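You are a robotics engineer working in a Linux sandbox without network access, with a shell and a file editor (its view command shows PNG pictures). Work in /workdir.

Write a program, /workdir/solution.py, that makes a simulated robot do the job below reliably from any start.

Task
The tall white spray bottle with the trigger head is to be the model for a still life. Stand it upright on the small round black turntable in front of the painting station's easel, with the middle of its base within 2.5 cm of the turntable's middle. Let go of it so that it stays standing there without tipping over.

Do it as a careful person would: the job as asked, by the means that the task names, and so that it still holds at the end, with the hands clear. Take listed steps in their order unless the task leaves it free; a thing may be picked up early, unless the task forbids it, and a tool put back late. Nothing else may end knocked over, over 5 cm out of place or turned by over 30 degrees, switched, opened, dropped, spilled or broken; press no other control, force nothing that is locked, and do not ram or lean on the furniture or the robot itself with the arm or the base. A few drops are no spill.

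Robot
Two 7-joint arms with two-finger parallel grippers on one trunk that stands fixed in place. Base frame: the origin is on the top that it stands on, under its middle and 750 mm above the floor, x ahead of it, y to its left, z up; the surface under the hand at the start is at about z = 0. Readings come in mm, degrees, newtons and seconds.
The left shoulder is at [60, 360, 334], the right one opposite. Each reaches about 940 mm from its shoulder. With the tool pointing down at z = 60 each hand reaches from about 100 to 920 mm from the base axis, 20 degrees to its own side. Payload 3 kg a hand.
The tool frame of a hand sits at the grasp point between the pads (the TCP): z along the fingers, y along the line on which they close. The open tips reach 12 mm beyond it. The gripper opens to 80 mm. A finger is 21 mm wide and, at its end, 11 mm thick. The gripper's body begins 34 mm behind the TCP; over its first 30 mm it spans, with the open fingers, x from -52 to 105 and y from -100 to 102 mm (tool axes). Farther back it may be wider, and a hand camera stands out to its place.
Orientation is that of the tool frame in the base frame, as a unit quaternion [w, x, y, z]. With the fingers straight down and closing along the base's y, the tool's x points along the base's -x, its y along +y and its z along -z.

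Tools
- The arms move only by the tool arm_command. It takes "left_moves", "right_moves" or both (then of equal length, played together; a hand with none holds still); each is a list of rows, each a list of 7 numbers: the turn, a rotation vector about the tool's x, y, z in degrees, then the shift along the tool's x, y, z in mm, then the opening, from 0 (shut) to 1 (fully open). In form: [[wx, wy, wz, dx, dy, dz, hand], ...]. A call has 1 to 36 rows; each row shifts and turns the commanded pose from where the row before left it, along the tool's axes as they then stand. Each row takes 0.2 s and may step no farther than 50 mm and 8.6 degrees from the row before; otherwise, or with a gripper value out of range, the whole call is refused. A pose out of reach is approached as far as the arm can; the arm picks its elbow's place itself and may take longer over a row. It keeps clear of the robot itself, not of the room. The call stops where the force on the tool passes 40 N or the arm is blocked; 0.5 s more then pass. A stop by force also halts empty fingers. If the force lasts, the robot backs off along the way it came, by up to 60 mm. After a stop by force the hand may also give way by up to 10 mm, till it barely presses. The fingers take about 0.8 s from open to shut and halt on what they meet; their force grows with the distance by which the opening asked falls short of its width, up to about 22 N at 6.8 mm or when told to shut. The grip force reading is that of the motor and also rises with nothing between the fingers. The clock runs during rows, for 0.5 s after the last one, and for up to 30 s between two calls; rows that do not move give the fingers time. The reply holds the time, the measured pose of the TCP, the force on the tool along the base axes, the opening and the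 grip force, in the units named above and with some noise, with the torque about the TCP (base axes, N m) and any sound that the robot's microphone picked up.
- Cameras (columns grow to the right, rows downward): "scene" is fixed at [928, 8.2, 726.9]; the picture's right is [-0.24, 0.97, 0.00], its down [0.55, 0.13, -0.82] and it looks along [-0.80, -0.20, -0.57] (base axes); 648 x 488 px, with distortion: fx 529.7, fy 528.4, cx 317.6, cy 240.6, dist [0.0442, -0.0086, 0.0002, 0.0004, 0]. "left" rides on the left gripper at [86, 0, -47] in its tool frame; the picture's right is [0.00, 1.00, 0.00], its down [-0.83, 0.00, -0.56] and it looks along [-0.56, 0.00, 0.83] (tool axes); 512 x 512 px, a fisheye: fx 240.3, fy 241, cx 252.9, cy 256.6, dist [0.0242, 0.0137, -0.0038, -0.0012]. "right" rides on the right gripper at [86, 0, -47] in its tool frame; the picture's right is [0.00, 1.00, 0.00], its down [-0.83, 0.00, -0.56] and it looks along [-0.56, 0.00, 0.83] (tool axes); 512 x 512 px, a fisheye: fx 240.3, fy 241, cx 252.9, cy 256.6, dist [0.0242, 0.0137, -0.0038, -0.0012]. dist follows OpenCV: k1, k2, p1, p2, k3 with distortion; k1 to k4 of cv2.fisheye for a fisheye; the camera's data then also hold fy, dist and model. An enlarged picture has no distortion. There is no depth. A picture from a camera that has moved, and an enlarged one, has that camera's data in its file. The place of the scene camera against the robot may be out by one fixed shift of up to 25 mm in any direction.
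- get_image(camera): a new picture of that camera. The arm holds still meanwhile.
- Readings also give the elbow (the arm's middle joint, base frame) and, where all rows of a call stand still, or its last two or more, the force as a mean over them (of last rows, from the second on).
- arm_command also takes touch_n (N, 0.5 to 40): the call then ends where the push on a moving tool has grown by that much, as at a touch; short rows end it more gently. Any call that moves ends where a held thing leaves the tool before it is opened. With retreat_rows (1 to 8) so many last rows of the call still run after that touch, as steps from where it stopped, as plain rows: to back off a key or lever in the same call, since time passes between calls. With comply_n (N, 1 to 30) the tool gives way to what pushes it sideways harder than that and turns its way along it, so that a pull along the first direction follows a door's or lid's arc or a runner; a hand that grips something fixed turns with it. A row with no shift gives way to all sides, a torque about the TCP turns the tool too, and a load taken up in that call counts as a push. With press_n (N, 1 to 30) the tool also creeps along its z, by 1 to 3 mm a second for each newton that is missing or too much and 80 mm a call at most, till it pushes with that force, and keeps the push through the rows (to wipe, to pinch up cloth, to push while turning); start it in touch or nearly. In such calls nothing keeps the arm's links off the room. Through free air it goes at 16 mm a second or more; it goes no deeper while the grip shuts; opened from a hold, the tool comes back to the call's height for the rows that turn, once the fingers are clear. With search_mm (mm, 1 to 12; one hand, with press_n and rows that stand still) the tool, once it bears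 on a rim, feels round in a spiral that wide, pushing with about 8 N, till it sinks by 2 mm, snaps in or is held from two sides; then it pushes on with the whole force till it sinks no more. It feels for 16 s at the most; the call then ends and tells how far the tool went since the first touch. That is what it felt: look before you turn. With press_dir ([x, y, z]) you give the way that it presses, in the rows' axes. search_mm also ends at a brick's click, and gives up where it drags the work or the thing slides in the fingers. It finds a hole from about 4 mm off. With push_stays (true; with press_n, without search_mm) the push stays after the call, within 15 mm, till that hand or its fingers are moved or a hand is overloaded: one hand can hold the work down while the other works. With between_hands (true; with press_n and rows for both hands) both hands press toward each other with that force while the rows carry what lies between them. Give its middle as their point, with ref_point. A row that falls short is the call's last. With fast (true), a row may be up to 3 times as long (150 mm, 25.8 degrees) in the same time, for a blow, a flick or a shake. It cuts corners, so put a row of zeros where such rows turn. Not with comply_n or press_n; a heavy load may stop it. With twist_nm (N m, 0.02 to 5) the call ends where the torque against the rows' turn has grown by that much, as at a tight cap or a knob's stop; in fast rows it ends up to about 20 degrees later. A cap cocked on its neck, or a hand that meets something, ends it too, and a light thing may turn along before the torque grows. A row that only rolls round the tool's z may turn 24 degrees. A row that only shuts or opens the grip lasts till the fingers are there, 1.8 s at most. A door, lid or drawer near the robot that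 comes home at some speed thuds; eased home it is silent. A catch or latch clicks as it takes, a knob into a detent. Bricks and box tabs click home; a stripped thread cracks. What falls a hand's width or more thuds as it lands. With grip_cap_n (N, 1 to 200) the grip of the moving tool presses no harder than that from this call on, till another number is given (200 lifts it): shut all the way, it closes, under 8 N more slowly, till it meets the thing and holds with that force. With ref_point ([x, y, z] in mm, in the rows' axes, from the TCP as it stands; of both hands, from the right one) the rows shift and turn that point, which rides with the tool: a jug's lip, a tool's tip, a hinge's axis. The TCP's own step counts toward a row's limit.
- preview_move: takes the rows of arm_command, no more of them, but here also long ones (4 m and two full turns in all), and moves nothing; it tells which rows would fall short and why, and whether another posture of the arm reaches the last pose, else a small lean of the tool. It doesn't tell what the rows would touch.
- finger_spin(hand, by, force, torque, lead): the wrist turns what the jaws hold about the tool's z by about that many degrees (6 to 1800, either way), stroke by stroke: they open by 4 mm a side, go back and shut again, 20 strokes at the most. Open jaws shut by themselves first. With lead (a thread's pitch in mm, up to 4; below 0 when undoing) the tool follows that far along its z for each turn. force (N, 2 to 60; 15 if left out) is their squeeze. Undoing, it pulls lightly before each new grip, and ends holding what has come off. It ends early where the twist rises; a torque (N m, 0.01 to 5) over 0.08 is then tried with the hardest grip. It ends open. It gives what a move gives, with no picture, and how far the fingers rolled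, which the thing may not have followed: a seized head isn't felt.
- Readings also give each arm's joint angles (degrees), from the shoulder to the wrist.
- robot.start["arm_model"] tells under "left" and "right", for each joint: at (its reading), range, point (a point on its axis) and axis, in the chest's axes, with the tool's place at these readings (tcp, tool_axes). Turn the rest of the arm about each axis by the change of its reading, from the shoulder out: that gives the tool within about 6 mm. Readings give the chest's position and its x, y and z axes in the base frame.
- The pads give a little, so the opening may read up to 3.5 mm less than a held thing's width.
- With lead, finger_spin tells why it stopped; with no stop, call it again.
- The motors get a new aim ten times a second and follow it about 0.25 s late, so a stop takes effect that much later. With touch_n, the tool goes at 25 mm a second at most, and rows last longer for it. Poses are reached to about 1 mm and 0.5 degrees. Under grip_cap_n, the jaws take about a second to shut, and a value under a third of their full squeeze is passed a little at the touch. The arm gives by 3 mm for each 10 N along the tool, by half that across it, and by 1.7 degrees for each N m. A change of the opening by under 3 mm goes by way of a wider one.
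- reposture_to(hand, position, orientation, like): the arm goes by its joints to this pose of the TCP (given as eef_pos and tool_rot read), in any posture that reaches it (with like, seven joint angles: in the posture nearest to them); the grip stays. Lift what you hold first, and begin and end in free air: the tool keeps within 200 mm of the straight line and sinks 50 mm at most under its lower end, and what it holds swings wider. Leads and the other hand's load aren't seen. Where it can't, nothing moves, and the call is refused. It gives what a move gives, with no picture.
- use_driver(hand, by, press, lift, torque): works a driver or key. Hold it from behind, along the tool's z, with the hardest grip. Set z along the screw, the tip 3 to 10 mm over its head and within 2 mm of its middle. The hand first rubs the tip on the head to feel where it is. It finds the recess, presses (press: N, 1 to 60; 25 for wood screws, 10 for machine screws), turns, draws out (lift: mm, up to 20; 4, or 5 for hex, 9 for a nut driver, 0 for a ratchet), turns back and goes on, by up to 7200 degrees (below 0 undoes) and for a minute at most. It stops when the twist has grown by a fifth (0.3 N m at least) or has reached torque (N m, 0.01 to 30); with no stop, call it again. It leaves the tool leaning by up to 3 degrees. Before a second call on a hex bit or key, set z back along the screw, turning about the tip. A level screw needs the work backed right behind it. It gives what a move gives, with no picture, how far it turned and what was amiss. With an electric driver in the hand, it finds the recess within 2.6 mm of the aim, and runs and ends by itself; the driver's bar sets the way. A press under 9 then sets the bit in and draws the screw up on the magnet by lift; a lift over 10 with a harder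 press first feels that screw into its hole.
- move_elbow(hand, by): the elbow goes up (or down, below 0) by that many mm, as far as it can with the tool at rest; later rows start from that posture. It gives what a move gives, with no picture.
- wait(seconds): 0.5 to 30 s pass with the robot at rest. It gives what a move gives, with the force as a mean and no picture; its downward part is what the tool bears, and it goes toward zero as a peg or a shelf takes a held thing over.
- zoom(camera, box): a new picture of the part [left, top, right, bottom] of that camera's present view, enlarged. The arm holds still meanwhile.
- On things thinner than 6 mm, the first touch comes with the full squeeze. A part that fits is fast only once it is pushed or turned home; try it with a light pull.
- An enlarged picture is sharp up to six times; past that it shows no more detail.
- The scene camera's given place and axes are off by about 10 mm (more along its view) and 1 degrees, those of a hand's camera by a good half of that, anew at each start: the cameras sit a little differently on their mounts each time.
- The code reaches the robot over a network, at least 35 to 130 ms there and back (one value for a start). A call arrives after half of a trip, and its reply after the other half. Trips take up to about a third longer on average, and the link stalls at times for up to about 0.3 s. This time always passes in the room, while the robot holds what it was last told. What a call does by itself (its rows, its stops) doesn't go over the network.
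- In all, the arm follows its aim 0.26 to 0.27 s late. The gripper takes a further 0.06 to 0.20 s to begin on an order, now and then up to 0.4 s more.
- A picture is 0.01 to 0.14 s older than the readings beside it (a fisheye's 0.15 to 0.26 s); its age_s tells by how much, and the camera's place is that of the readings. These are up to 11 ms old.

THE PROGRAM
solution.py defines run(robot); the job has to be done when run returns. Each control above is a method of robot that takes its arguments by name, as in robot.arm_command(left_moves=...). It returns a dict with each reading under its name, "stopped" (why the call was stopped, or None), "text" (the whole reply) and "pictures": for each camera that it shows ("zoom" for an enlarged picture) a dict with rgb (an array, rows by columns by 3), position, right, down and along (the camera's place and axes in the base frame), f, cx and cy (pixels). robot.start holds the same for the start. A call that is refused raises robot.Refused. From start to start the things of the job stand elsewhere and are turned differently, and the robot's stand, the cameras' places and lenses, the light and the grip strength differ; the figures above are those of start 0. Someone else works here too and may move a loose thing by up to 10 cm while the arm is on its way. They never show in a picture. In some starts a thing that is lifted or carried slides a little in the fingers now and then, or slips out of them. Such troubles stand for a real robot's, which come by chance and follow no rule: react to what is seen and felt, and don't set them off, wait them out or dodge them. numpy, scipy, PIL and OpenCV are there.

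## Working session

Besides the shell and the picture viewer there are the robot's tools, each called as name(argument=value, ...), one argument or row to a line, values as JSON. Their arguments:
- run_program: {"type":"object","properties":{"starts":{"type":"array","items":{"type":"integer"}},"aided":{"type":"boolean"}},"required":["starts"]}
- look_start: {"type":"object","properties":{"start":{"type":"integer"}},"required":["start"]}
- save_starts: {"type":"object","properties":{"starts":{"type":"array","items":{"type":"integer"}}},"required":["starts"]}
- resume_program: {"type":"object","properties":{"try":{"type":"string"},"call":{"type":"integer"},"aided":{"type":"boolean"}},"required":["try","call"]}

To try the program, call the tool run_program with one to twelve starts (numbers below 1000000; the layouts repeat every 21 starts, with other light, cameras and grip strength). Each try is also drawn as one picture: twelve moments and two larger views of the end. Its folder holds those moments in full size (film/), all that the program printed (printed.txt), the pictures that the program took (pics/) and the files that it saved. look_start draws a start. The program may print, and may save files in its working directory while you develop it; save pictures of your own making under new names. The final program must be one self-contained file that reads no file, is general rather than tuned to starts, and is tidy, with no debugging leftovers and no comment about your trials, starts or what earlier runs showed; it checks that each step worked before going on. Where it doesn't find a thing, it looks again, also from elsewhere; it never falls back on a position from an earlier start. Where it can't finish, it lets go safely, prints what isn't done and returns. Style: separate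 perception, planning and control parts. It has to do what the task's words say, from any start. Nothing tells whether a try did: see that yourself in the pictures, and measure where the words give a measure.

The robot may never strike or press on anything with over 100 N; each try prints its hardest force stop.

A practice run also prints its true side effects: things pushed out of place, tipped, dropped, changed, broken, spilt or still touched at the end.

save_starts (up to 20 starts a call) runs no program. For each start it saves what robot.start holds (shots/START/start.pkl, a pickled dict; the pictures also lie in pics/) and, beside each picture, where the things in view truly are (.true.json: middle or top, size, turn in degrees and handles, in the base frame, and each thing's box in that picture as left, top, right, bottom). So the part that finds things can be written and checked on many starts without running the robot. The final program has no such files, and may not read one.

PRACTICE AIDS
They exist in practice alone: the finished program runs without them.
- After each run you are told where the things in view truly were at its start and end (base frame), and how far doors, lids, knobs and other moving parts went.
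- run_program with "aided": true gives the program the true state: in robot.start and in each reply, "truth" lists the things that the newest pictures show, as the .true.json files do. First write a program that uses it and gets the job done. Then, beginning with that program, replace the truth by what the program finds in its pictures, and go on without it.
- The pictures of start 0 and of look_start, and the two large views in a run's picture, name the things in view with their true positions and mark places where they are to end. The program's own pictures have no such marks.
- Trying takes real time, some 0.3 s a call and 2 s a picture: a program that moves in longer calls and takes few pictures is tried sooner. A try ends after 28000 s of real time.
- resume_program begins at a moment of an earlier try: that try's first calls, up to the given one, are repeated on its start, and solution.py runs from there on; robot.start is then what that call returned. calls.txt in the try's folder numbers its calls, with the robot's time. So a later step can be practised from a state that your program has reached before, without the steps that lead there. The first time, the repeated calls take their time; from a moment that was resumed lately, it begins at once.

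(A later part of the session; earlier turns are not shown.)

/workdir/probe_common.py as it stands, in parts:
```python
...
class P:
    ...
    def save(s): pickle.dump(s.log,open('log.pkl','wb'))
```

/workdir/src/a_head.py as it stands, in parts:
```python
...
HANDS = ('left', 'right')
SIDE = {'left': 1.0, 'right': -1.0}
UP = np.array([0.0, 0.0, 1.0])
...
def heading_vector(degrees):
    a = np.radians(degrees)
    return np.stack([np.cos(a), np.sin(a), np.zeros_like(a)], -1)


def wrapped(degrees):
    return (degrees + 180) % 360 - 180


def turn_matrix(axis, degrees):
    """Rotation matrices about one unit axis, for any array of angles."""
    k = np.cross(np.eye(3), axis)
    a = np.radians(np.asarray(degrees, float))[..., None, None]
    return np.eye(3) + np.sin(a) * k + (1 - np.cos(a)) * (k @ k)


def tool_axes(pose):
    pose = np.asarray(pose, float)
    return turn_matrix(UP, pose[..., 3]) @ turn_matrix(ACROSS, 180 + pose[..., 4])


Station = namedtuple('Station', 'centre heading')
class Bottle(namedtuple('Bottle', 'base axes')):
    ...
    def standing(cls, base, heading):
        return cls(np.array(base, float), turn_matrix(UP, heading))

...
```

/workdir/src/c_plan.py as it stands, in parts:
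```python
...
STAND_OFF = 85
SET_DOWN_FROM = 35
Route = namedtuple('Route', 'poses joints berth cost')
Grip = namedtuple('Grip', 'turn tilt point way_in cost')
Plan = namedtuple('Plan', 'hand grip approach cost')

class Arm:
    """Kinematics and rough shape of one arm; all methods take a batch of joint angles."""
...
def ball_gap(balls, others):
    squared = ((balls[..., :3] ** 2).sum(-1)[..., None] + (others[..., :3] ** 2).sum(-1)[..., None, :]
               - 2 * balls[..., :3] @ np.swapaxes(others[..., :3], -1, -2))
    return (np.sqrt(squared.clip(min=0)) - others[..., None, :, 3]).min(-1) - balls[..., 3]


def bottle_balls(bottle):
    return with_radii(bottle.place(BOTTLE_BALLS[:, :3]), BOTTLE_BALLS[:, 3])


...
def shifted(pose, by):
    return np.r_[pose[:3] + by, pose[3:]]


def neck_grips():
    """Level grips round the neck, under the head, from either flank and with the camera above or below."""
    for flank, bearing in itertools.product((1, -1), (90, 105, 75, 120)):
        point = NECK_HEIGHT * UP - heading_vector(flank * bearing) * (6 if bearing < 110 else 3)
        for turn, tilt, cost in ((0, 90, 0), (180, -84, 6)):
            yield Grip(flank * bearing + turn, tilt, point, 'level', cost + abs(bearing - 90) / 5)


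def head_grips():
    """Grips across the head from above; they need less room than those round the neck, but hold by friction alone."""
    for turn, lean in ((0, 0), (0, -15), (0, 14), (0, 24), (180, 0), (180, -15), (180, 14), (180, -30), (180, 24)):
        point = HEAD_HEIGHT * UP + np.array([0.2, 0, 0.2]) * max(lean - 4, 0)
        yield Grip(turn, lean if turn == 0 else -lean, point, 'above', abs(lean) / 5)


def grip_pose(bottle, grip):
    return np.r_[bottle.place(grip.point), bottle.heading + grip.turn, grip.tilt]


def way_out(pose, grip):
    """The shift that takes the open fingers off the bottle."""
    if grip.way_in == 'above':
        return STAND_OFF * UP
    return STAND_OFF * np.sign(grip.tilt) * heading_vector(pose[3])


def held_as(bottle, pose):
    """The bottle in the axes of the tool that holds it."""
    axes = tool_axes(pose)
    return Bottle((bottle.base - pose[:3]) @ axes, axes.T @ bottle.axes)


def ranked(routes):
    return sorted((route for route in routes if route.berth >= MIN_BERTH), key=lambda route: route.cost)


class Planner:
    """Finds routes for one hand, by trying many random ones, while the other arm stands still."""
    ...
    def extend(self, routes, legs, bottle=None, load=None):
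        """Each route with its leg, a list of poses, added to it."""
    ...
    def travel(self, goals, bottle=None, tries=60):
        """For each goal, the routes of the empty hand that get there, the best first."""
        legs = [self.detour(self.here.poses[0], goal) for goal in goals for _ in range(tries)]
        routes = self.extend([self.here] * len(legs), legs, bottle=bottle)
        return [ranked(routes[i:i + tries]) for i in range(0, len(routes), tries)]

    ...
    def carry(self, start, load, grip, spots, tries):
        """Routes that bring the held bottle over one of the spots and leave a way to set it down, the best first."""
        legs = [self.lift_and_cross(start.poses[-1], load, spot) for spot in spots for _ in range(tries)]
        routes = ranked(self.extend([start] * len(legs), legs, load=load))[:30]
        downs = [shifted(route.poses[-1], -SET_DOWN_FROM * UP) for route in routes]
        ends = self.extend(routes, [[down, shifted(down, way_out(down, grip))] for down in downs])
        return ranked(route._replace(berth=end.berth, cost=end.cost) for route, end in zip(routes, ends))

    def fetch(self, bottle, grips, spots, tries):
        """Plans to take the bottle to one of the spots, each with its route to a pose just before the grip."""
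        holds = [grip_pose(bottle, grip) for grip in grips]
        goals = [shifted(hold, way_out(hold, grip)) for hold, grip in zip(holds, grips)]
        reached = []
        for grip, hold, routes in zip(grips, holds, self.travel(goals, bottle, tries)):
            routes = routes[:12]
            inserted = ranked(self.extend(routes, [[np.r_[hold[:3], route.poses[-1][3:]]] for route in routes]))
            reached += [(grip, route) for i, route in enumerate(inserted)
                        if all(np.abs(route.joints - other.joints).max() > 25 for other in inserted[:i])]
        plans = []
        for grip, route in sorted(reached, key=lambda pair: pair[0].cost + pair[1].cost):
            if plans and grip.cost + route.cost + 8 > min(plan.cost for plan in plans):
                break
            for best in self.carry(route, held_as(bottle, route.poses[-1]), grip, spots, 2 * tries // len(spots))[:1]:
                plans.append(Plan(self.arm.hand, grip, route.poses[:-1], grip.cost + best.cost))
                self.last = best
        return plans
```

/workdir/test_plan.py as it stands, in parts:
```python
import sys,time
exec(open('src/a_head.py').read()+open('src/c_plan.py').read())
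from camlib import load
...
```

```bash
cd /workdir; python - <<'E'
s=open('src/c_plan.py').read()
s=s.replace("Grip = namedtuple('Grip', 'turn tilt point way_in cost')","Grip = namedtuple('Grip', 'part turn tilt point cost')")
s=s.replace("yield Grip(flank * bearing + turn, tilt, point, 'level', cost + abs(bearing - 90) / 5)","yield Grip('neck', flank * bearing + turn, tilt, point, cost + abs(bearing - 90) / 5)")
s=s.replace("yield Grip(turn, lean if turn == 0 else -lean, point, 'above', abs(lean) / 5)","yield Grip('head', turn, lean if turn == 0 else -lean, point, abs(lean) / 5)")
a=s.index("def way_out"); b=s.index("def held_as")
s=s[:a]+'''def way_out(pose, grip):
    """The two poses by which the open fingers leave the bottle; from the neck they pass under the trigger."""
    if grip.part == 'head':
        return [shifted(pose, 2 * UP), shifted(pose, STAND_OFF * UP)]
    back = np.sign(grip.tilt) * heading_vector(pose[3])
    return [shifted(pose, 4 * back - 8 * UP), shifted(pose, STAND_OFF * back - 8 * UP)]


def way_in(bottle, grip, start):
    """The poses from the stand-off to the grip, with the yaw counted on from the start."""
    hold = grip_pose(bottle, grip)
    hold[3] = start[3] + wrapped(hold[3] - start[3])
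    return way_out(hold, grip)[::-1] + [hold]


'''+s[b:]
s=s.replace("[[down, shifted(down, way_out(down, grip))] for down in downs]","[[down, *way_out(down, grip)] for down in downs]")
s=s.replace("""        holds = [grip_pose(bottle, grip) for grip in grips]
        goals = [shifted(hold, way_out(hold, grip)) for hold, grip in zip(holds, grips)]
        reached = []
        for grip, hold, routes in zip(grips, holds, self.travel(goals, bottle, tries)):
            routes = routes[:12]
            inserted = ranked(self.extend(routes, [[np.r_[hold[:3], route.poses[-1][3:]]] for route in routes]))
""","""        stand_offs = [way_out(grip_pose(bottle, grip), grip)[-1] for grip in grips]
        reached = []
        for grip, routes in zip(grips, self.travel(stand_offs, bottle, tries)):
            routes = routes[:12]
            inserted = ranked(self.extend(routes, [way_in(bottle, grip, route.poses[-1])[1:] for route in routes]))
""")
s=s.replace("""            for best in self.carry(route, held_as(bottle, route.poses[-1]), grip, spots, 2 * tries // len(spots))[:1]:
                plans.append(Plan(self.arm.hand, grip, route.poses[:-1], grip.cost + best.cost))
                self.last = best
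""","""            for best in self.carry(route, held_as(bottle, route.poses[-1]), grip, spots, 2 * tries // len(spots))[:1]:
                plans.append(Plan(self.arm.hand, grip, route.poses[:-2], best.poses[len(route.poses):], grip.cost + best.cost))
""")
s=s.replace("'hand grip approach cost'","'hand grip approach carry cost'")
open('src/c_plan.py','w').write(s)
E
cat > src/d_body.py <<'E'


# ---------------------------------------------------------------- control

MAX_ROWS = 36
FULL_OPENING = 80
FREE_SPEED, CARRY_SPEED, NEAR_SPEED = 42, 18, 10  # mm a row
MM_PER_DEGREE = 5.5


def span(a, b):
    return max(np.linalg.norm(b[:3] - a[:3]), MM_PER_DEGREE * np.linalg.norm(b[3:] - a[3:]))


def pieces(way, longest):
    """The poses of the way after its first, with more put in so that none is far from the one before."""
    poses = []
    for a, b in zip(way, way[1:]):
        count = int(np.ceil((span(a, b) - 0.1) / longest))
        poses += [a + (b - a) * (i + 1) / count for i in range(count)]
    return poses


def eased(a, b, speed):
    """Poses from a to b, one a row, starting and ending slowly."""
    for count in itertools.count(1):
        rows = np.arange(count)
        steps = np.minimum(np.minimum(rows + 1, count - rows) / 3.5, 1)
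        if steps.sum() * speed >= span(a, b):
            return [a + (b - a) * share for share in steps.cumsum() / steps.sum()]


class Body:
    """The two arms: their latest readings and the moves that they make."""

    def __init__(self, robot):
        self.robot = robot
        self.state = robot.start
        self.arms = {hand: Arm(robot.start, hand) for hand in HANDS}
        self.opening = {hand: FULL_OPENING for hand in HANDS}
        self.commanded = {hand: self.measured(hand) for hand in HANDS}
        self.random = np.random.default_rng(0)

    def measured(self, hand):
        w, x, y, z = self.state[hand + '_tool_rot']
        return np.array(self.state[hand + '_eef_pos']), Rotation.from_quat([x, y, z, w]).as_matrix()

    def pose(self, hand):
        position, axes = self.commanded[hand]
        return np.r_[position, np.degrees([np.arctan2(-axes[0, 1], axes[1, 1]), np.arctan2(axes[2, 0], -axes[2, 2])])]

    def width(self, hand):
        return self.state[hand + '_grip_width']

    def balls(self, hand):
        return self.arms[hand].balls(np.array([self.state[hand + '_joint angles']]))[0]

    def planner(self, hand, station):
        return Planner(self.arms[hand], self.state[hand + '_joint angles'], self.pose(hand),
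                       self.balls(OTHER[hand]), station, self.random)

    def rows(self, hand, poses):
        position, axes = self.commanded[hand]
        rows = []
        for pose in poses:
            goal = tool_axes(pose)
            turn = Rotation.from_matrix(axes.T @ goal).as_rotvec(degrees=True)
            rows.append([*turn.tolist(), *((pose[:3] - position) @ axes).tolist(), self.opening[hand] / FULL_OPENING])
            position, axes = pose[:3], goal
        return {hand + '_moves': rows}

    def in_reach(self, hand, way):
        """Whether the robot itself expects to get along the whole way."""
        length = sum(span(a, b) for a, b in zip(way, way[1:]))
        poses = pieces(way, max(length / (MAX_ROWS - len(way)), 20))
        try:
            return not poses or 'fall short' not in self.robot.preview_move(**self.rows(hand, poses))['text']
        except self.robot.Refused:
            return False

    def play(self, hand, poses, **options):
        """Sends one row for each pose; false if the hand did not get to the last."""
        self.state = self.robot.arm_command(**self.rows(hand, poses), **options)
        arrived = not self.state['stopped'] and np.linalg.norm(self.measured(hand)[0] - poses[-1][:3]) < 12
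        self.commanded[hand] = (poses[-1][:3], tool_axes(poses[-1])) if arrived else self.measured(hand)
        DEBUG(self, hand, poses)
        return arrived

    def move(self, hand, goal, speed, **options):
        """A straight, eased move of less than half a turn."""
        here = self.pose(hand)
        here[3] = goal[3] + wrapped(here[3] - goal[3])
        return self.play(hand, eased(here, goal, speed) + [goal], **options)

    def follow(self, hand, way, speed, longest=400, check=lambda: True):
        """Moves along the way piece by piece, for as long as the check after each piece holds."""
        return all(self.move(hand, pose, speed) and check() for pose in pieces(way, longest))

    def set_opening(self, hand, opening):
        self.opening[hand] = opening
        self.state = self.robot.arm_command(**{hand + '_moves': [[0] * 6 + [opening / FULL_OPENING]]})
E
cat > src/e_job.py <<'E'


WATCH_POSE = (270, 330, 540, -65, -10)
# Looks at the turntable, in the station's axes, from which a hand camera's error of place can be told.
CALIBRATION_LOOKS = [(-110, 170, 250, 45, 10), (-120, -20, 280, -60, 0)]
OPEN_SPOTS = [(170, -130, 0), (170, 130, 0), (190, 0, 0)]
OPENING = {'neck': 54, 'head': 66}
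HELD_WIDTH = {'neck': (19, 36), 'head': (19, 28)}
GOAL_TOLERANCE = 25
CENTRED = 14
ATTEMPTS = 10


class Unfinished(Exception):
    pass


def mirrored(pose, hand):
    return np.array(pose, float) * [1, SIDE[hand], 1, SIDE[hand], 1]


class Job:
    def __init__(self, robot):
        self.body = Body(robot)
        self.eyes = Eyes(robot, self.body)
        self.station = None
        self.bottle = None

    def go(self, hand, goal):
        """Brings the empty hand to the goal by a free route, if there is one."""
        if span(self.body.pose(hand), goal) < 5:
            return True
        for tries in (60, 400):
            for route in self.body.planner(hand, self.station).travel([goal], self.bottle, tries)[0][:4]:
                if self.body.in_reach(hand, route.poses):
                    return self.body.follow(hand, route.poses, FREE_SPEED)
        return False

    def stand_back(self):
        waiting = sorted(HANDS, key=lambda hand: -SIDE[hand] * self.body.pose(hand)[1])
        for hand in 2 * waiting:
            self.go(hand, mirrored(WATCH_POSE, hand))

    def raise_hands(self):
        for hand in HANDS:
            pose = self.body.pose(hand)
            self.body.move(hand, shifted(pose, max(WATCH_POSE[2] - pose[2], 0) * UP), FREE_SPEED)
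        self.stand_back()

    def survey_station(self):
        views = [self.eyes.look(camera) for camera in HANDS + ('scene',)]
        self.station = self.eyes.find_station(views)
        self.bottle = self.eyes.find_bottle(views, self.station)
        for hand in HANDS:
            for look in CALIBRATION_LOOKS:
                x, y, z, yaw, tilt = mirrored(look, hand)
                position = self.station.centre + turn_matrix(UP, self.station.heading) @ [x, y, z]
                if self.go(hand, np.r_[position, self.station.heading + yaw, tilt]):
                    views.append(self.eyes.look(hand))
                else:
                    print('no look', hand, look)
            self.go(hand, mirrored(WATCH_POSE, hand))
        self.station = self.eyes.calibrate(views, self.station)

    def plan(self):
        """The best plan to the turntable, or else one that first brings the bottle out into the open."""
        open_spots = [np.array(spot, float) for spot in OPEN_SPOTS]
        for grips, spots, tries, dearest in ((neck_grips, [self.station.centre], 60, 45),
                                             (head_grips, open_spots, 100, 70),
                                             (neck_grips, [self.station.centre], 250, np.inf),
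                                             (head_grips, open_spots, 400, np.inf)):
            plans = [plan for hand in HANDS
                     for plan in self.body.planner(hand, self.station).fetch(self.bottle, list(grips()), spots, tries)]
            for plan in sorted(plans, key=lambda plan: plan.cost):
                way = plan.approach + way_in(self.bottle, plan.grip, plan.approach[-1])[1:] + plan.carry
                if plan.cost < dearest:
                    if self.body.in_reach(plan.hand, way):
                        return plan, spots
                    print('preview refuses', plan.hand, plan.grip, plan.cost)
        raise Unfinished('no arm has a free way to the bottle')

    def still_there(self, hand):
        if ball_gap(self.body.balls(hand), bottle_balls(self.bottle)).min() > 220:
            return True
        seen = self.eyes.check_bottle(self.bottle)
        return seen is not None and np.linalg.norm(seen.base - self.bottle.base) < 12

    def take(self, plan):
        body, hand, grip = self.body, plan.hand, plan.grip
        body.opening[hand] = OPENING[grip.part]
        if not body.follow(hand, plan.approach, FREE_SPEED, 200, lambda: self.still_there(hand)):
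            return False
        self.bottle = self.eyes.check_bottle(self.bottle, hand)
        stand_off, under, hold = way_in(self.bottle, grip, body.pose(hand))
        if not body.follow(hand, [body.pose(hand), stand_off, under], NEAR_SPEED, 45, lambda: self.still_there(hand)):
            return False
        body.set_opening(hand, 42)
        body.move(hand, hold, NEAR_SPEED)
        body.set_opening(hand, 0)
        return self.holds(hand, grip)

    def holds(self, hand, grip):
        least, most = HELD_WIDTH[grip.part]
        return least < self.body.width(hand) < most

    def bring(self, plan, spots):
        body, hand, grip = self.body, plan.hand, plan.grip
        load = held_as(self.bottle, body.pose(hand))
        for tries in (200, 1000):
            planner = body.planner(hand, self.station)
            for route in planner.carry(planner.here, load, grip, spots, tries // len(spots))[:4]:
                if body.in_reach(hand, route.poses):
                    return body.follow(hand, route.poses, CARRY_SPEED, 250, lambda: self.holds(hand, grip))
        return False

    def set_down(self, hand):
        for _ in range(6):
            before = self.body.pose(hand)
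            free = self.body.move(hand, shifted(before, -(SET_DOWN_FROM + 10) * UP), 5, touch_n=5)
            if not free and before[2] - self.body.pose(hand)[2] < 3:
                return True
        return False

    def let_go(self, hand, grip):
        body = self.body
        under, stand_off = way_out(body.pose(hand), grip)
        body.set_opening(hand, 42)
        body.move(hand, under, NEAR_SPEED)
        body.set_opening(hand, OPENING[grip.part])
        body.move(hand, stand_off, NEAR_SPEED)

    def run(self):
        self.raise_hands()
        self.survey_station()
        for _ in range(ATTEMPTS):
            self.bottle = self.eyes.find_bottle([self.eyes.look(camera) for camera in HANDS + ('scene',)], self.station)
            self.eyes.check_bottle(self.bottle)
            if np.linalg.norm(self.bottle.base - self.station.centre) < CENTRED:
                return
            plan, spots = self.plan()
            print(plan.hand, plan.grip, plan.cost)
            if self.take(plan):
                if self.bring(plan, spots):
                    self.set_down(plan.hand)
                self.let_go(plan.hand, plan.grip)
            self.bottle = self.eyes.find_bottle([], self.station)
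            self.stand_back()


def run(robot):
    job = Job(robot)
    try:
        job.run()
    except Unfinished as reason:
        print('Not done:', reason)
    finally:
        job.eyes.dump()
E
cat > src/b_stub.py <<'E'

import pickle
def DEBUG(body, hand, poses):
    s = body.state
    np.set_printoptions(suppress=True, linewidth=200)
    open('moves.txt', 'a').write(f"{s['clock']} {hand[0]} {poses[-1].round(0)} err {(body.measured(hand)[0] - poses[-1][:3]).round(1)} {s[hand + '_force']} {s[hand + '_grip_width']} {s[hand + '_joint angles']} {s['stopped'] or ''}\n")

class Eyes:
    def __init__(self, robot, body):
        self.robot, self.body, self.log = robot, body, []
        self.T = {t['name']: t for t in robot.start['truth']}
    def note(self, reply, tag, camera):
        self.T.update({t['name']: t for t in reply['truth']})
        self.log.append(dict(tag=tag, camera=camera, picture=list(reply['pictures'].values())[0], state={k: v for k, v in self.body.state.items() if k not in ('pictures', 'truth', 'text')}, bottle=self.T['spray bottle'], seen=[t['name'] for t in reply['truth']]))
    def look(self, camera, tag='look'):
        r = self.robot.get_image(camera=camera); self.note(r, tag, camera); return r
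    def find_station(self, views):
        return Station(np.array(self.T['turntable']['top']), self.T['canvas panel']['yaw'] + 90)
    def calibrate(self, views, station): return station
    def find_bottle(self, views, station):
        if not views:
            for c in HANDS: self.look(c, 'after')
        b = self.T['spray bottle']; h = b['yaw'] + 180
        if b['tilt'] > 10: raise Unfinished('lying')
        return Bottle.standing(np.r_[b['centre'][:2], b['foot_top_z'][0]] - 3 * heading_vector(h), h)
    def check_bottle(self, bottle, hand=None):
        if hand: self.look(hand, 'near')
        else:
            for c in HANDS: self.look(c, 'check')
        new = self.find_bottle([1], None)
        if np.linalg.norm(new.base - bottle.base) > 3: print('MOVED', self.body.state['clock'], bottle.base, new.base, new.heading - bottle.heading, [self.body.pose(h).round() for h in HANDS])
        return new
    def dump(self):
        pickle.dump(dict(log=self.log, start={k: v for k, v in self.robot.start.items() if k != 'pictures'}, T=self.T), open('log.pkl', 'wb'))
E
sed -i "s/^SIDE = {'left': 1.0, 'right': -1.0}/SIDE = {'left': 1.0, 'right': -1.0}\nOTHER = {'left': 'right', 'right': 'left'}/" src/a_head.py
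cat src/a_head.py src/b_stub.py src/c_plan.py src/d_body.py src/e_job.py > solution.py
```

```text
(no output)
```

run_program(
  starts=[0,11,14,23],
  aided=true,
)

```text
start 0: the program ran to its end; ended at 131 s after 96 calls; force stops 0; side effects: none; picture: runs/012_start0/film.png
truly, at the start (base frame, mm): spray bottle middle [332.0, -429.0, 135.0], turned -45.0 degrees; turntable top [225.0, 109.0, 65.0], turned -45.0 degrees; spray bottle trigger middle [306.0, -404.0, 225.0], turned to -0.0 degrees (shut 0.0, open 20.0); black selector knob middle [518.0, 181.0, 320.0], turned to 160.0 degrees (shut 0.0, open 280.0); mode switch middle [495.0, 165.0, 162.0], turned to 22.0 degrees (shut -22.0, open 22.0); canvas panel middle [393.0, 211.0, 220.0], turned -60.0 degrees; white jog knob middle [481.0, 163.0, 118.0], turned to -0.0 degrees (shut -90.0, open 90.0); red start button middle [511.0, 172.0, 111.0], slid to -0.0 (shut 0.0, open 3.0); motor power switch middle [482.0, 165.0, 97.0], slid to 5.0 (shut 0.0, open 5.0); painting station middle [354.0, 132.0, 182.0], turned -60.0 degrees; paint brush middle [533.0, 0.0, 3.0], turned 63.0 degrees; rinse glass middle [324.0, -63.0, 29.0], turned -60.0 degrees
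truly, at the end (base frame, mm): spray bottle middle [230.0, 114.0, 200.0], turned -151.0 degrees; turntable top [225.0, 109.0, 65.0], turned -46.0 degrees; spray bottle trigger middle [262.0, 132.0, 290.0], turned to -0.0 degrees (shut 0.0, open 20.0); canvas panel middle [393.0, 211.0, 220.0], turned -60.0 degrees; black selector knob middle [518.0, 181.0, 320.0], turned to 160.0 degrees (shut 0.0, open 280.0)
truly, parts that move: spray bottle trigger turns from 0 (shut) to 20 (open) degrees: -0 at the start, -0 to -0 on the way, -0 at the end; black selector knob turns from 0 (shut) to 280 (open) degrees: 160 at the start, 160 to 160 on the way, 160 at the end; mode switch turns from -22 (shut) to 22 (open) degrees: 22 at the start, 22 to 22 on the way, 22 at the end; white jog knob turns from -90 (shut) to 90 (open) degrees: -0 at the start, -0 to -0 on the way, 0 at the end; red start button slides from 0 (shut) to 3 (open) mm: -0 at the start, -0 to -0 on the way, -0 at the end; motor power switch slides from 0 (shut) to 5 (open) mm: 5 at the start, 5 to 5 on the way, 5 at the end; black turntable turns from 0 (shut) to 360 (open) degrees: -0 at the start, -0.6 to 0.7 on the way, -0.6 at the end
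no look left (-110, 170, 250, 45, 10)
right Grip(part='neck', turn=-90, tilt=90, point=array([ -0.,   6., 195.]), cost=0.0) 21.8840881520713

start 11: the program ran to its end; ended at 214 s after 164 calls; force stops 0; side effects: none; picture: runs/012_start11/film.png
truly, at the start (base frame, mm): spray bottle middle [-19.0, -190.0, 135.0], turned -90.0 degrees; turntable top [436.0, 118.0, 65.0], turned -90.0 degrees; black selector knob middle [694.0, -39.0, 320.0], turned to 160.0 degrees (shut 0.0, open 280.0); canvas panel middle [627.0, 71.0, 220.0], turned -105.0 degrees; white jog knob middle [655.0, -25.0, 118.0], turned to -0.0 degrees (shut -90.0, open 90.0); red start button middle [682.0, -40.0, 111.0], slid to -0.0 (shut 0.0, open 3.0); painting station middle [544.0, 42.0, 182.0], turned -105.0 degrees; paint brush middle [577.0, -177.0, 3.0], turned 18.0 degrees; black turntable middle [436.0, 118.0, 63.0], turned to -0.0 degrees (shut 0.0, open 360.0); rinse glass middle [385.0, -74.0, 29.0], turned -105.0 degrees
truly, at the end (base frame, mm): spray bottle middle [450.0, 115.0, 200.0], turned 163.0 degrees; turntable top [436.0, 118.0, 65.0], turned -97.0 degrees; spray bottle trigger middle [485.0, 104.0, 290.0], turned to -0.0 degrees (shut 0.0, open 20.0)
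truly, parts that move: black selector knob turns from 0 (shut) to 280 (open) degrees: 160 at the start, 160 to 160 on the way, 160 at the end; white jog knob turns from -90 (shut) to 90 (open) degrees: -0 at the start, -0 to -0 on the way, -0 at the end; red start button slides from 0 (shut) to 3 (open) mm: -0 at the start, -0 to -0 on the way, -0 at the end; black turntable turns from 0 (shut) to 360 (open) degrees: -0 at the start, -6.9 to 1.4 on the way, -6.9 at the end; spray bottle trigger turns from 0 (shut) to 20 (open) degrees: -0 at the start, -0 to -0 on the way, -0 at the end
right Grip(part='head', turn=180, tilt=-24, point=array([  4.,   0., 258.]), cost=4.8) 23.921022780485625
right Grip(part='neck', turn=-90, tilt=90, point=array([ -0.,   6., 195.]), cost=0.0) 22.17962723770918

start 14: the program ran to its end; ended at 209 s after 153 calls; force stops 0; side effects: none; picture: runs/012_start14/film.png
truly, at the start (base frame, mm): spray bottle middle [-109.0, -79.0, 135.0], turned -90.0 degrees; turntable top [386.0, 118.0, 65.0], turned -90.0 degrees; black selector knob middle [644.0, -39.0, 320.0], turned to 160.0 degrees (shut 0.0, open 280.0); mode switch middle [617.0, -33.0, 162.0], turned to 22.0 degrees (shut -22.0, open 22.0); canvas panel middle [577.0, 71.0, 220.0], turned -105.0 degrees; white jog knob middle [605.0, -25.0, 118.0], turned to -0.0 degrees (shut -90.0, open 90.0); red start button middle [632.0, -40.0, 111.0], slid to -0.0 (shut 0.0, open 3.0); painting station middle [494.0, 42.0, 182.0], turned -105.0 degrees; paint brush middle [527.0, -177.0, 3.0], turned 18.0 degrees; black turntable middle [386.0, 118.0, 63.0], turned to -0.0 degrees (shut 0.0, open 360.0)
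truly, at the end (base frame, mm): spray bottle middle [397.0, 118.0, 200.0], turned 174.0 degrees; turntable top [386.0, 118.0, 65.0], turned -87.0 degrees; spray bottle trigger middle [433.0, 114.0, 290.0], turned to -0.0 degrees (shut 0.0, open 20.0)
truly, parts that move: black selector knob turns from 0 (shut) to 280 (open) degrees: 160 at the start, 160 to 160 on the way, 160 at the end; mode switch turns from -22 (shut) to 22 (open) degrees: 22 at the start, 22 to 22 on the way, 22 at the end; white jog knob turns from -90 (shut) to 90 (open) degrees: -0 at the start, -0 to -0 on the way, -0 at the end; red start button slides from 0 (shut) to 3 (open) mm: -0 at the start, -0 to -0 on the way, -0 at the end; black turntable turns from 0 (shut) to 360 (open) degrees: -0 at the start, -0.2 to 3.9 on the way, 2.8 at the end; spray bottle trigger turns from 0 (shut) to 20 (open) degrees: -0 at the start, -0 to -0 on the way, -0 at the end
right Grip(part='head', turn=0, tilt=-15, point=array([  0.,   0., 254.]), cost=3.0) 48.40354904540524
right Grip(part='neck', turn=-90, tilt=90, point=array([ -0.,   6., 195.]), cost=0.0) 23.155632114153676

start 23: the program ran to its end; ended at 140 s after 103 calls; force stops 0; side effects: none; picture: runs/012_start23/film.png
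truly, at the start (base frame, mm): spray bottle middle [186.0, -259.0, 135.0], turned -90.0 degrees; turntable top [436.0, 168.0, 65.0], turned -90.0 degrees; black selector knob middle [694.0, 11.0, 320.0], turned to 160.0 degrees (shut 0.0, open 280.0); canvas panel middle [627.0, 121.0, 220.0], turned -105.0 degrees; spray bottle trigger middle [186.0, -223.0, 225.0], turned to -0.0 degrees (shut 0.0, open 20.0); painting station middle [544.0, 92.0, 182.0], turned -105.0 degrees; white jog knob middle [655.0, 25.0, 118.0], turned to -0.0 degrees (shut -90.0, open 90.0); red start button middle [682.0, 10.0, 111.0], slid to -0.0 (shut 0.0, open 3.0); black turntable middle [436.0, 168.0, 63.0], turned to -0.0 degrees (shut 0.0, open 360.0); paint brush middle [577.0, -127.0, 3.0], turned 18.0 degrees; rinse glass middle [385.0, -24.0, 29.0], turned -105.0 degrees
truly, at the end (base frame, mm): spray bottle middle [439.0, 169.0, 200.0], turned -176.0 degrees; turntable top [436.0, 168.0, 65.0], turned -90.0 degrees; spray bottle trigger middle [476.0, 171.0, 290.0], turned to -0.0 degrees (shut 0.0, open 20.0)
truly, parts that move: black selector knob turns from 0 (shut) to 280 (open) degrees: 160 at the start, 160 to 160 on the way, 160 at the end; spray bottle trigger turns from 0 (shut) to 20 (open) degrees: -0 at the start, -0 to -0 on the way, -0 at the end; white jog knob turns from -90 (shut) to 90 (open) degrees: -0 at the start, -0 to -0 on the way, -0 at the end; red start button slides from 0 (shut) to 3 (open) mm: -0 at the start, -0 to -0 on the way, -0 at the end; black turntable turns from 0 (shut) to 360 (open) degrees: -0 at the start, -0.2 to -0 on the way, -0.1 at the end
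right Grip(part='neck', turn=-90, tilt=90, point=array([ -0.,   6., 195.]), cost=0.0) 31.041990680282005
```

```bash
cd /workdir; cut -c1-215 runs/012_start11/moves.txt | sed 's/; the commanded pose.*//; s/  */ /g' | tail -62
```

```text
38.0 l [270. 330. 540. -65. -10.] err [ 1. 1.5 -2.6] [0.2, -1.3, 0.0] 80.1 [13.1, -62.9, -6.2, 137.2, 2.6, 99.8, -54.5] 
39.0 l [270. 330. 540. -65. -10.] err [ 1. 1.1 -1. ] [-1.2, -0.4, -0.6] 80.1 [13.1, -62.8, -6.1, 137.0, 2.6, 99.9, -54.5] 
42.8 r [ 275. -172. 430. 2. -0.] err [ 0.5 -0.2 -0.5] [0.3, -0.4, -0.3] 80.2 [4.9, -57.3, 24.2, 146.3, 19.9, 88.4, 16.3] 
45.9 r [286. -18. 317. -60. 10.] err [ 1.5 1.3 -1.4] [0.1, -0.2, -0.9] 80.2 [-10.0, -45.6, 55.5, 144.0, 48.8, 72.8, 77.6] 
46.9 r [286. -18. 315. -60. 10.] err [ 0.8 0.5 -1.2] [0.5, 0.4, -0.1] 80.2 [-9.8, -45.7, 55.7, 144.4, 49.0, 72.5, 77.5] 
48.5 r [286. -18. 315. -60. 10.] err [ 0.7 0.4 -0.8] [0.0, -0.4, 0.0] 80.2 [-9.8, -45.7, 55.5, 144.3, 49.0, 72.6, 77.5] 
51.4 r [311. 76. 331. -7. 5.] err [ 0.2 1.3 -0.8] [0.3, -1.6, -0.2] 80.2 [-19.9, -23.2, 72.1, 124.3, 28.5, 68.6, 45.7] 
54.2 r [325. 168. 349. 45. 0.] err [ 0. 0.6 -0.2] [0.9, 0.1, -0.3] 80.2 [-52.0, -18.3, 108.8, 106.8, 18.7, 68.2, 5.7] 
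55.3 r [325. 168. 345. 45. 0.] err [ 0.7 1. -0.4] [0.1, -0.3, 0.9] 80.2 [-52.5, -18.8, 109.2, 107.0, 19.2, 67.8, 5.3] 
58.3 r [325. 168. 402. 45. -0.] err [ 0.8 -0.1 0. ] [-0.5, 0.5, -1.3] 80.2 [-50.1, -16.2, 105.9, 100.9, 16.2, 75.1, 7.2] 
60.5 r [459. 55. 412. 66. -15.] err [ 0.3 -0.5 0.2] [0.3, 0.5, -0.2] 80.2 [-54.9, 21.7, 107.3, 116.1, -20.4, 57.2, -5.1] 
63.0 r [ 364. -139. 484. 65. -12.] err [ 0.2 -0.1 -0.7] [0.0, 0.9, -0.9] 80.2 [-87.5, 56.5, 142.1, 134.2, -31.3, 82.6, 1.1] 
65.4 r [ 269. -333. 556. 65. -10.] err [-0.6 -0.3 -0.7] [-0.4, -0.3, 0.9] 80.2 [-102.1, 79.0, 157.8, 131.5, -25.3, 113.8, -6.7] 
66.7 r [ 270. -330. 540. 65. -10.] err [-0.6 0.6 -0.4] [-0.6, 0.4, -0.1] 80.2 [-102.2, 80.5, 157.1, 134.3, -26.0, 112.5, -6.3] 
84.2 r [ 234. -277. 524. 94. -13.] err [-1.2 0.2 -0.9] [0.1, 0.8, 0.2] 66.2 [-89.9, 84.4, 157.3, 138.8, -21.9, 110.2, -18.6] 
86.6 r [ 198. -224. 508. 122. -15.] err [-0.3 0. -0.1] [0.6, 0.3, 0.6] 66.2 [-76.5, 84.8, 155.3, 141.7, -19.4, 106.8, -32.3] 
89.1 r [ 162. -171. 492. 151. -18.] err [-0.5 0.7 -0.7] [0.0, 0.7, -0.2] 66.2 [-61.8, 82.3, 150.4, 142.6, -18.6, 103.1, -47.2] 
91.6 r [ 126. -118. 476. 180. -20.] err [ 0.6 0.1 -1.2] [0.0, 0.3, 0.6] 66.2 [-45.7, 77.4, 142.9, 140.0, -19.4, 101.3, -64.2] 
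94.0 r [ 77. -136. 462. 210. -22.] err [ 0.8 1. -0.1] [1.2, -0.1, 0.6] 66.2 [-33.3, 78.9, 142.2, 140.9, -17.4, 107.3, -80.0] 
96.5 r [ 29. -154. 447. 240. -23.] err [0.2 0.1 0.8] [0.7, -0.1, -0.3] 66.2 [-19.6, 78.3, 141.5, 141.9, -16.0, 111.7, -95.0] 
99.2 r [ -19. -172. 433. 270. -24.] err [0.1 0.4 0.7] [-0.4, -1.1, 0.5] 66.2 [-4.0, 75.6, 140.3, 142.3, -16.5, 114.6, -109.8] 
101.2 r [ -19. -189. 343. 270. -24.] err [0.6 1.3 0.1] [0.2, -0.7, 0.0] 66.2 [-9.6, 82.3, 133.5, 156.7, -24.0, 107.9, -111.0] 
103.8 r [ -19. -189. 302. -90. -24.] err [-0.6 1.3 0. ] [-0.2, 0.0, -0.3] 66.2 [-12.0, 82.9, 128.3, 161.7, -29.2, 104.1, -112.6] 
106.3 r [ -19. -189. 260. -90. -24.] err [-1. 0.7 0.3] [-0.3, 0.0, 0.1] 66.2 [-14.1, 83.0, 121.9, 166.0, -35.5, 100.3, -113.8] 
108.8 r [ -19. -189. 258. -90. -24.] err [-0.3 1.6 0.3] [0.9, -0.1, -0.5] 41.7 [-14.3, 82.9, 121.5, 166.1, -35.9, 100.2, -114.0] 
112.8 r [ -19. -189. 293. -90. -24.] err [ 0.1 1.2 -0.2] [0.4, -0.3, -6.9] 24.1 [-12.3, 83.6, 126.9, 162.7, -30.7, 103.7, -112.6] 
114.2 r [ -1. -183. 293. -93. -24.] err [-0.6 0.2 0.1] [0.7, 0.9, -7.5] 24.1 [-16.1, 84.2, 126.7, 162.3, -31.2, 105.2, -113.3] 
116.5 r [ 60. -165. 293. -104. -24.] err [-0.3 1.4 0.5] [-0.3, 0.5, -8.0] 24.1 [-29.2, 84.8, 125.0, 160.1, -33.7, 107.8, -116.5] 
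119.3 r [ 172. -127. 293. -126. -24.] err [0.3 1.6 0. ] [0.3, 0.1, -8.0] 24.0 [-42.4, 80.4, 118.4, 150.3, -39.8, 107.4, -118.7] 
121.8 r [ 172. -127. 248. -126. -24.] err [-0.7 0.8 16.4] [0.6, 0.3, -7.1] 24.0 [-43.3, 81.0, 114.3, 152.7, -43.3, 105.1, -119.1] stopped in row 9 (right hand): the force on the tool changed by as much as was ask
123.0 r [ 172. -126. 219. -126. -24.] err [ 0.3 0.3 45. ] [-0.2, 0.5, -6.0] 24.0 [-43.3, 81.0, 114.3, 152.7, -43.4, 105.1, -119.1] stopped in row 3 (right hand): the force on the tool changed by as much as was as
125.0 r [ 172. -126. 266. -126. -24.] err [ 0.1 -0.1 -0.1] [-0.3, 0.2, -0.5] 41.8 [-43.2, 80.9, 114.6, 152.5, -43.1, 105.3, -119.1] 
129.3 r [ 172. -126. 349. -126. -24.] err [ 0.1 -0.2 -0.5] [-0.2, 0.0, -0.5] 65.8 [-40.2, 78.8, 125.1, 144.5, -32.9, 112.1, -117.4] 
131.3 r [ 172. -126. 362. -126. -24.] err [ 0.1 -0.2 0. ] [-0.9, -0.1, -0.5] 65.8 [-39.7, 78.2, 126.6, 142.9, -31.4, 113.1, -117.1] 
134.0 r [ 234. -189. 422. -170. -21.] err [ 0.7 -0.5 -1.5] [0.5, 0.3, 0.3] 65.8 [-63.6, 81.9, 135.3, 141.2, -25.6, 112.0, -93.7] 
136.7 r [ 297. -252. 482. -214. -17.] err [-1.2 -1.1 -1.1] [0.7, 0.1, 0.1] 65.8 [-83.0, 79.4, 141.5, 134.8, -24.7, 110.0, -71.3] 
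139.1 r [ 283. -292. 514. -254. -14.] err [-1. -0.4 -0.9] [0.3, -0.2, 0.4] 65.8 [-100.6, 78.2, 150.7, 136.8, -21.8, 106.1, -44.1] 
141.6 r [ 270. -331. 545. -295. -10.] err [-0.5 -0.4 -1.2] [0.9, 0.2, 0.8] 65.8 [-118.0, 74.5, 158.9, 134.9, -19.5, 106.9, -18.3] 
142.6 r [ 270. -330. 540. -295. -10.] err [-1. -0.9 -1. ] [0.8, -0.6, -0.3] 65.8 [-118.0, 75.1, 158.7, 135.8, -19.8, 106.5, -18.2] 
153.6 r [ 293. -334. 462. 38. 11.] err [-0.3 -1.3 -1.2] [0.8, 0.4, 0.3] 53.7 [-124.3, 61.3, 154.9, 140.1, -21.8, 108.9, 2.1] 
156.3 r [ 316. -338. 385. 10. 32.] err [-0.3 -0.8 -0.8] [-0.7, -0.1, -0.4] 53.7 [-125.0, 43.6, 141.3, 139.4, -15.1, 108.3, 20.9] 
158.6 r [ 294. -289. 339. -5. 51.] err [ 0.2 -0.8 -1.1] [0.2, -0.6, -0.3] 53.7 [-122.8, 29.5, 133.9, 141.1, 2.0, 107.3, 29.2] 
160.8 r [ 272. -239. 292. -21. 71.] err [ 0.2 0.3 -0.1] [0.7, -0.2, 0.7] 53.7 [-118.9, 15.5, 125.0, 145.6, 21.7, 105.3, 28.4] 
163.1 r [ 251. -190. 246. -36. 90.] err [ 1.7 0. -0.3] [0.3, -0.4, 0.5] 53.7 [-117.8, -8.6, 122.9, 149.5, 45.9, 113.3, 12.5] 
165.0 r [ 233. -177. 187. -36. 90.] err [ 1.1 -0.2 -1. ] [-1.0, 0.1, -0.3] 53.7 [-118.8, -22.4, 129.5, 149.4, 51.7, 112.9, 1.1] 
167.6 r [ 200. -153. 187. -36. 90.] err [ 0.7 -0.1 -1.2] [0.0, 1.2, -0.2] 53.7 [-113.4, -18.2, 129.5, 154.6, 55.9, 109.0, 2.8] 
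170.1 r [ 168. -129. 187. -36. 90.] err [ 1.3 0.1 -0.8] [1.0, -0.8, 0.1] 53.7 [-109.7, -13.5, 131.7, 159.3, 60.6, 104.3, 4.9] 
172.8 r [ 164. -127. 195. -36. 90.] err [ 1. -1.1 -1.9] [0.2, -1.1, -5.3] 41.8 [-108.8, -10.8, 130.7, 160.3, 60.2, 103.3, 6.8] 
179.6 r [ 164. -127. 295. -36. 90.] err [ 0.5 -1.5 -0.2] [-0.4, -0.7, -7.5] 30.0 [-115.7, 24.1, 131.4, 166.6, 51.1, 94.4, 33.7] 
182.4 r [228. -51. 328. -59. 90.] err [ 1.2 -0.3 -0.8] [0.8, 0.3, -8.1] 30.0 [-113.8, 29.1, 139.0, 165.9, 76.7, 76.4, 38.8] 
185.9 r [338. 25. 328. -92. 90.] err [ 1.4 -0.4 -1. ] [0.0, -0.5, -8.1] 30.0 [-99.2, 20.5, 137.4, 157.4, 120.0, 57.0, 23.4] 
188.9 r [437. 124. 295. -99. 90.] err [ 2.3 -1.5 0.1] [0.3, 0.6, -8.6] 30.0 [-94.5, -11.1, 136.2, 136.3, 137.8, 67.5, 29.0] 
191.8 r [437. 124. 250. -99. 90.] err [ 2.1 -1. 8. ] [0.4, 0.4, -5.0] 30.0 [-96.5, -17.2, 138.0, 136.4, 140.7, 73.2, 28.0] stopped in row 11 (right hand): the force on the tool changed by as much as was asked; th
193.0 r [439. 123. 213. -99. 90.] err [-0.5 0. 45.1] [-0.5, 0.4, -4.8] 30.0 [-96.2, -17.2, 137.8, 136.5, 140.8, 73.2, 27.9] stopped in row 3 (right hand): the force on the tool changed by as much as was asked; th
195.5 r [438. 119. 250. -99. 90.] err [0.8 0.8 2.3] [3.6, 0.4, 6.5] 42.7 [-96.2, -18.0, 137.6, 137.0, 141.7, 74.3, 27.1] 
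200.0 r [425. 39. 250. -99. 90.] err [0.2 0.3 0.7] [-0.3, 0.1, -0.4] 54.3 [-96.2, -9.4, 129.9, 147.9, 132.5, 77.3, 23.6] 
201.8 r [425. 39. 260. -99. 90.] err [-0.9 0.3 -0.6] [1.1, 0.2, 0.3] 54.3 [-95.4, -7.1, 129.3, 148.1, 131.6, 75.3, 23.7] 
204.6 r [376. -58. 340. -53. 67.] err [-0.2 -0.5 0.4] [-0.6, 0.0, -1.5] 54.3 [-104.9, 13.8, 127.1, 138.6, 54.8, 79.2, 51.8] 
207.4 r [ 326. -156. 420. -7. 44.] err [-1.3 1.1 0.6] [-0.1, 0.1, -0.1] 54.3 [-104.6, 25.1, 135.1, 125.6, 13.2, 105.5, 45.6] 
210.1 r [ 298. -243. 483. 29. 17.] err [-1. 1.6 1.3] [0.0, 0.2, -0.2] 54.3 [-104.4, 50.1, 150.0, 129.8, -15.4, 111.5, 25.8] 
212.7 r [ 270. -331. 546. 65. -10.] err [-1. 1.6 0. ] [0.8, 1.1, 0.4] 54.3 [-98.2, 81.3, 157.4, 132.8, -27.0, 114.6, -2.8] 
213.8 r [ 270. -330. 540. 65. -10.] err [-0.4 1.6 0.4] [0.7, 0.2, -0.5] 54.3 [-98.2, 81.9, 157.0, 133.8, -27.4, 114.1, -2.7] 
```

```bash
cd /workdir; python - <<'E'
from camlib import *
L=pickle.load(open('runs/012_start11/log.pkl','rb'))['log']
print([(i,l['tag'],l['camera'],l['state']['clock']) for i,l in enumerate(L)])
i0=[i for i,l in enumerate(L) if l['tag']=='near'][-1]
idx=[0,1,i0,i0+2,i0+4,i0+3]
ims=[L[i]['picture']['rgb'] for i in idx]
Image.fromarray(np.vstack([np.hstack(ims[:3]),np.hstack(ims[3:])])).save('tmp/v.png')
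E
```

```text
[(0, 'look', 'left', 16.1), (1, 'look', 'right', 16.1), (2, 'look', 'scene', 16.1), (3, 'look', 'left', 23.6), (4, 'look', 'left', 32.2), (5, 'look', 'right', 46.9), (6, 'look', 'right', 55.3), (7, 'look', 'left', 66.7), (8, 'look', 'right', 66.7), (9, 'look', 'scene', 66.7), (10, 'check', 'left', 66.7), (11, 'check', 'right', 66.7), (12, 'check', 'left', 84.2), (13, 'check', 'right', 84.2), (14, 'check', 'left', 86.6), (15, 'check', 'right', 86.6), (16, 'check', 'left', 89.1), (17, 'check', 'right', 89.1), (18, 'check', 'left', 91.6), (19, 'check', 'right', 91.6), (20, 'check', 'left', 94.0), (21, 'check', 'right', 94.0), (22, 'check', 'left', 96.5), (23, 'check', 'right', 96.5), (24, 'check', 'left', 99.2), (25, 'check', 'right', 99.2), (26, 'check', 'left', 101.2), (27, 'check', 'right', 101.2), (28, 'near', 'right', 101.2), (29, 'check', 'left', 103.8), (30, 'check', 'right', 103.8), (31, 'check', 'left', 106.3), (32, 'check', 'right', 106.3), (33, 'after', 'left', 129.3), (34, 'after', 'right', 129.3), (35, 'look', 'left', 142.6), (36, 'look', 'right', 142.6), (37, 'look', 'scene', 142.6), (38, 'check', 'left', 142.6), (39, 'check', 'right', 142.6), (40, 'check', 'left', 153.6), (41, 'check', 'right', 153.6), (42, 'check', 'left', 156.3), (43, 'check', 'right', 156.3), (44, 'check', 'left', 158.6), (45, 'check', 'right', 158.6), (46, 'check', 'left', 160.8), (47, 'check', 'right', 160.8), (48, 'check', 'left', 163.1), (49, 'check', 'right', 163.1), (50, 'check', 'left', 165.0), (51, 'check', 'right', 165.0), (52, 'near', 'right', 165.0), (53, 'check', 'left', 167.6), (54, 'check', 'right', 167.6), (55, 'check', 'left', 170.1), (56, 'check', 'right', 170.1), (57, 'after', 'left', 200.0), (58, 'after', 'right', 200.0), (59, 'look', 'left', 213.8), (60,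 'look', 'right', 213.8), (61, 'look', 'scene', 213.8), (62, 'check', 'left', 213.8), (63, 'check', 'right', 213.8)]
```

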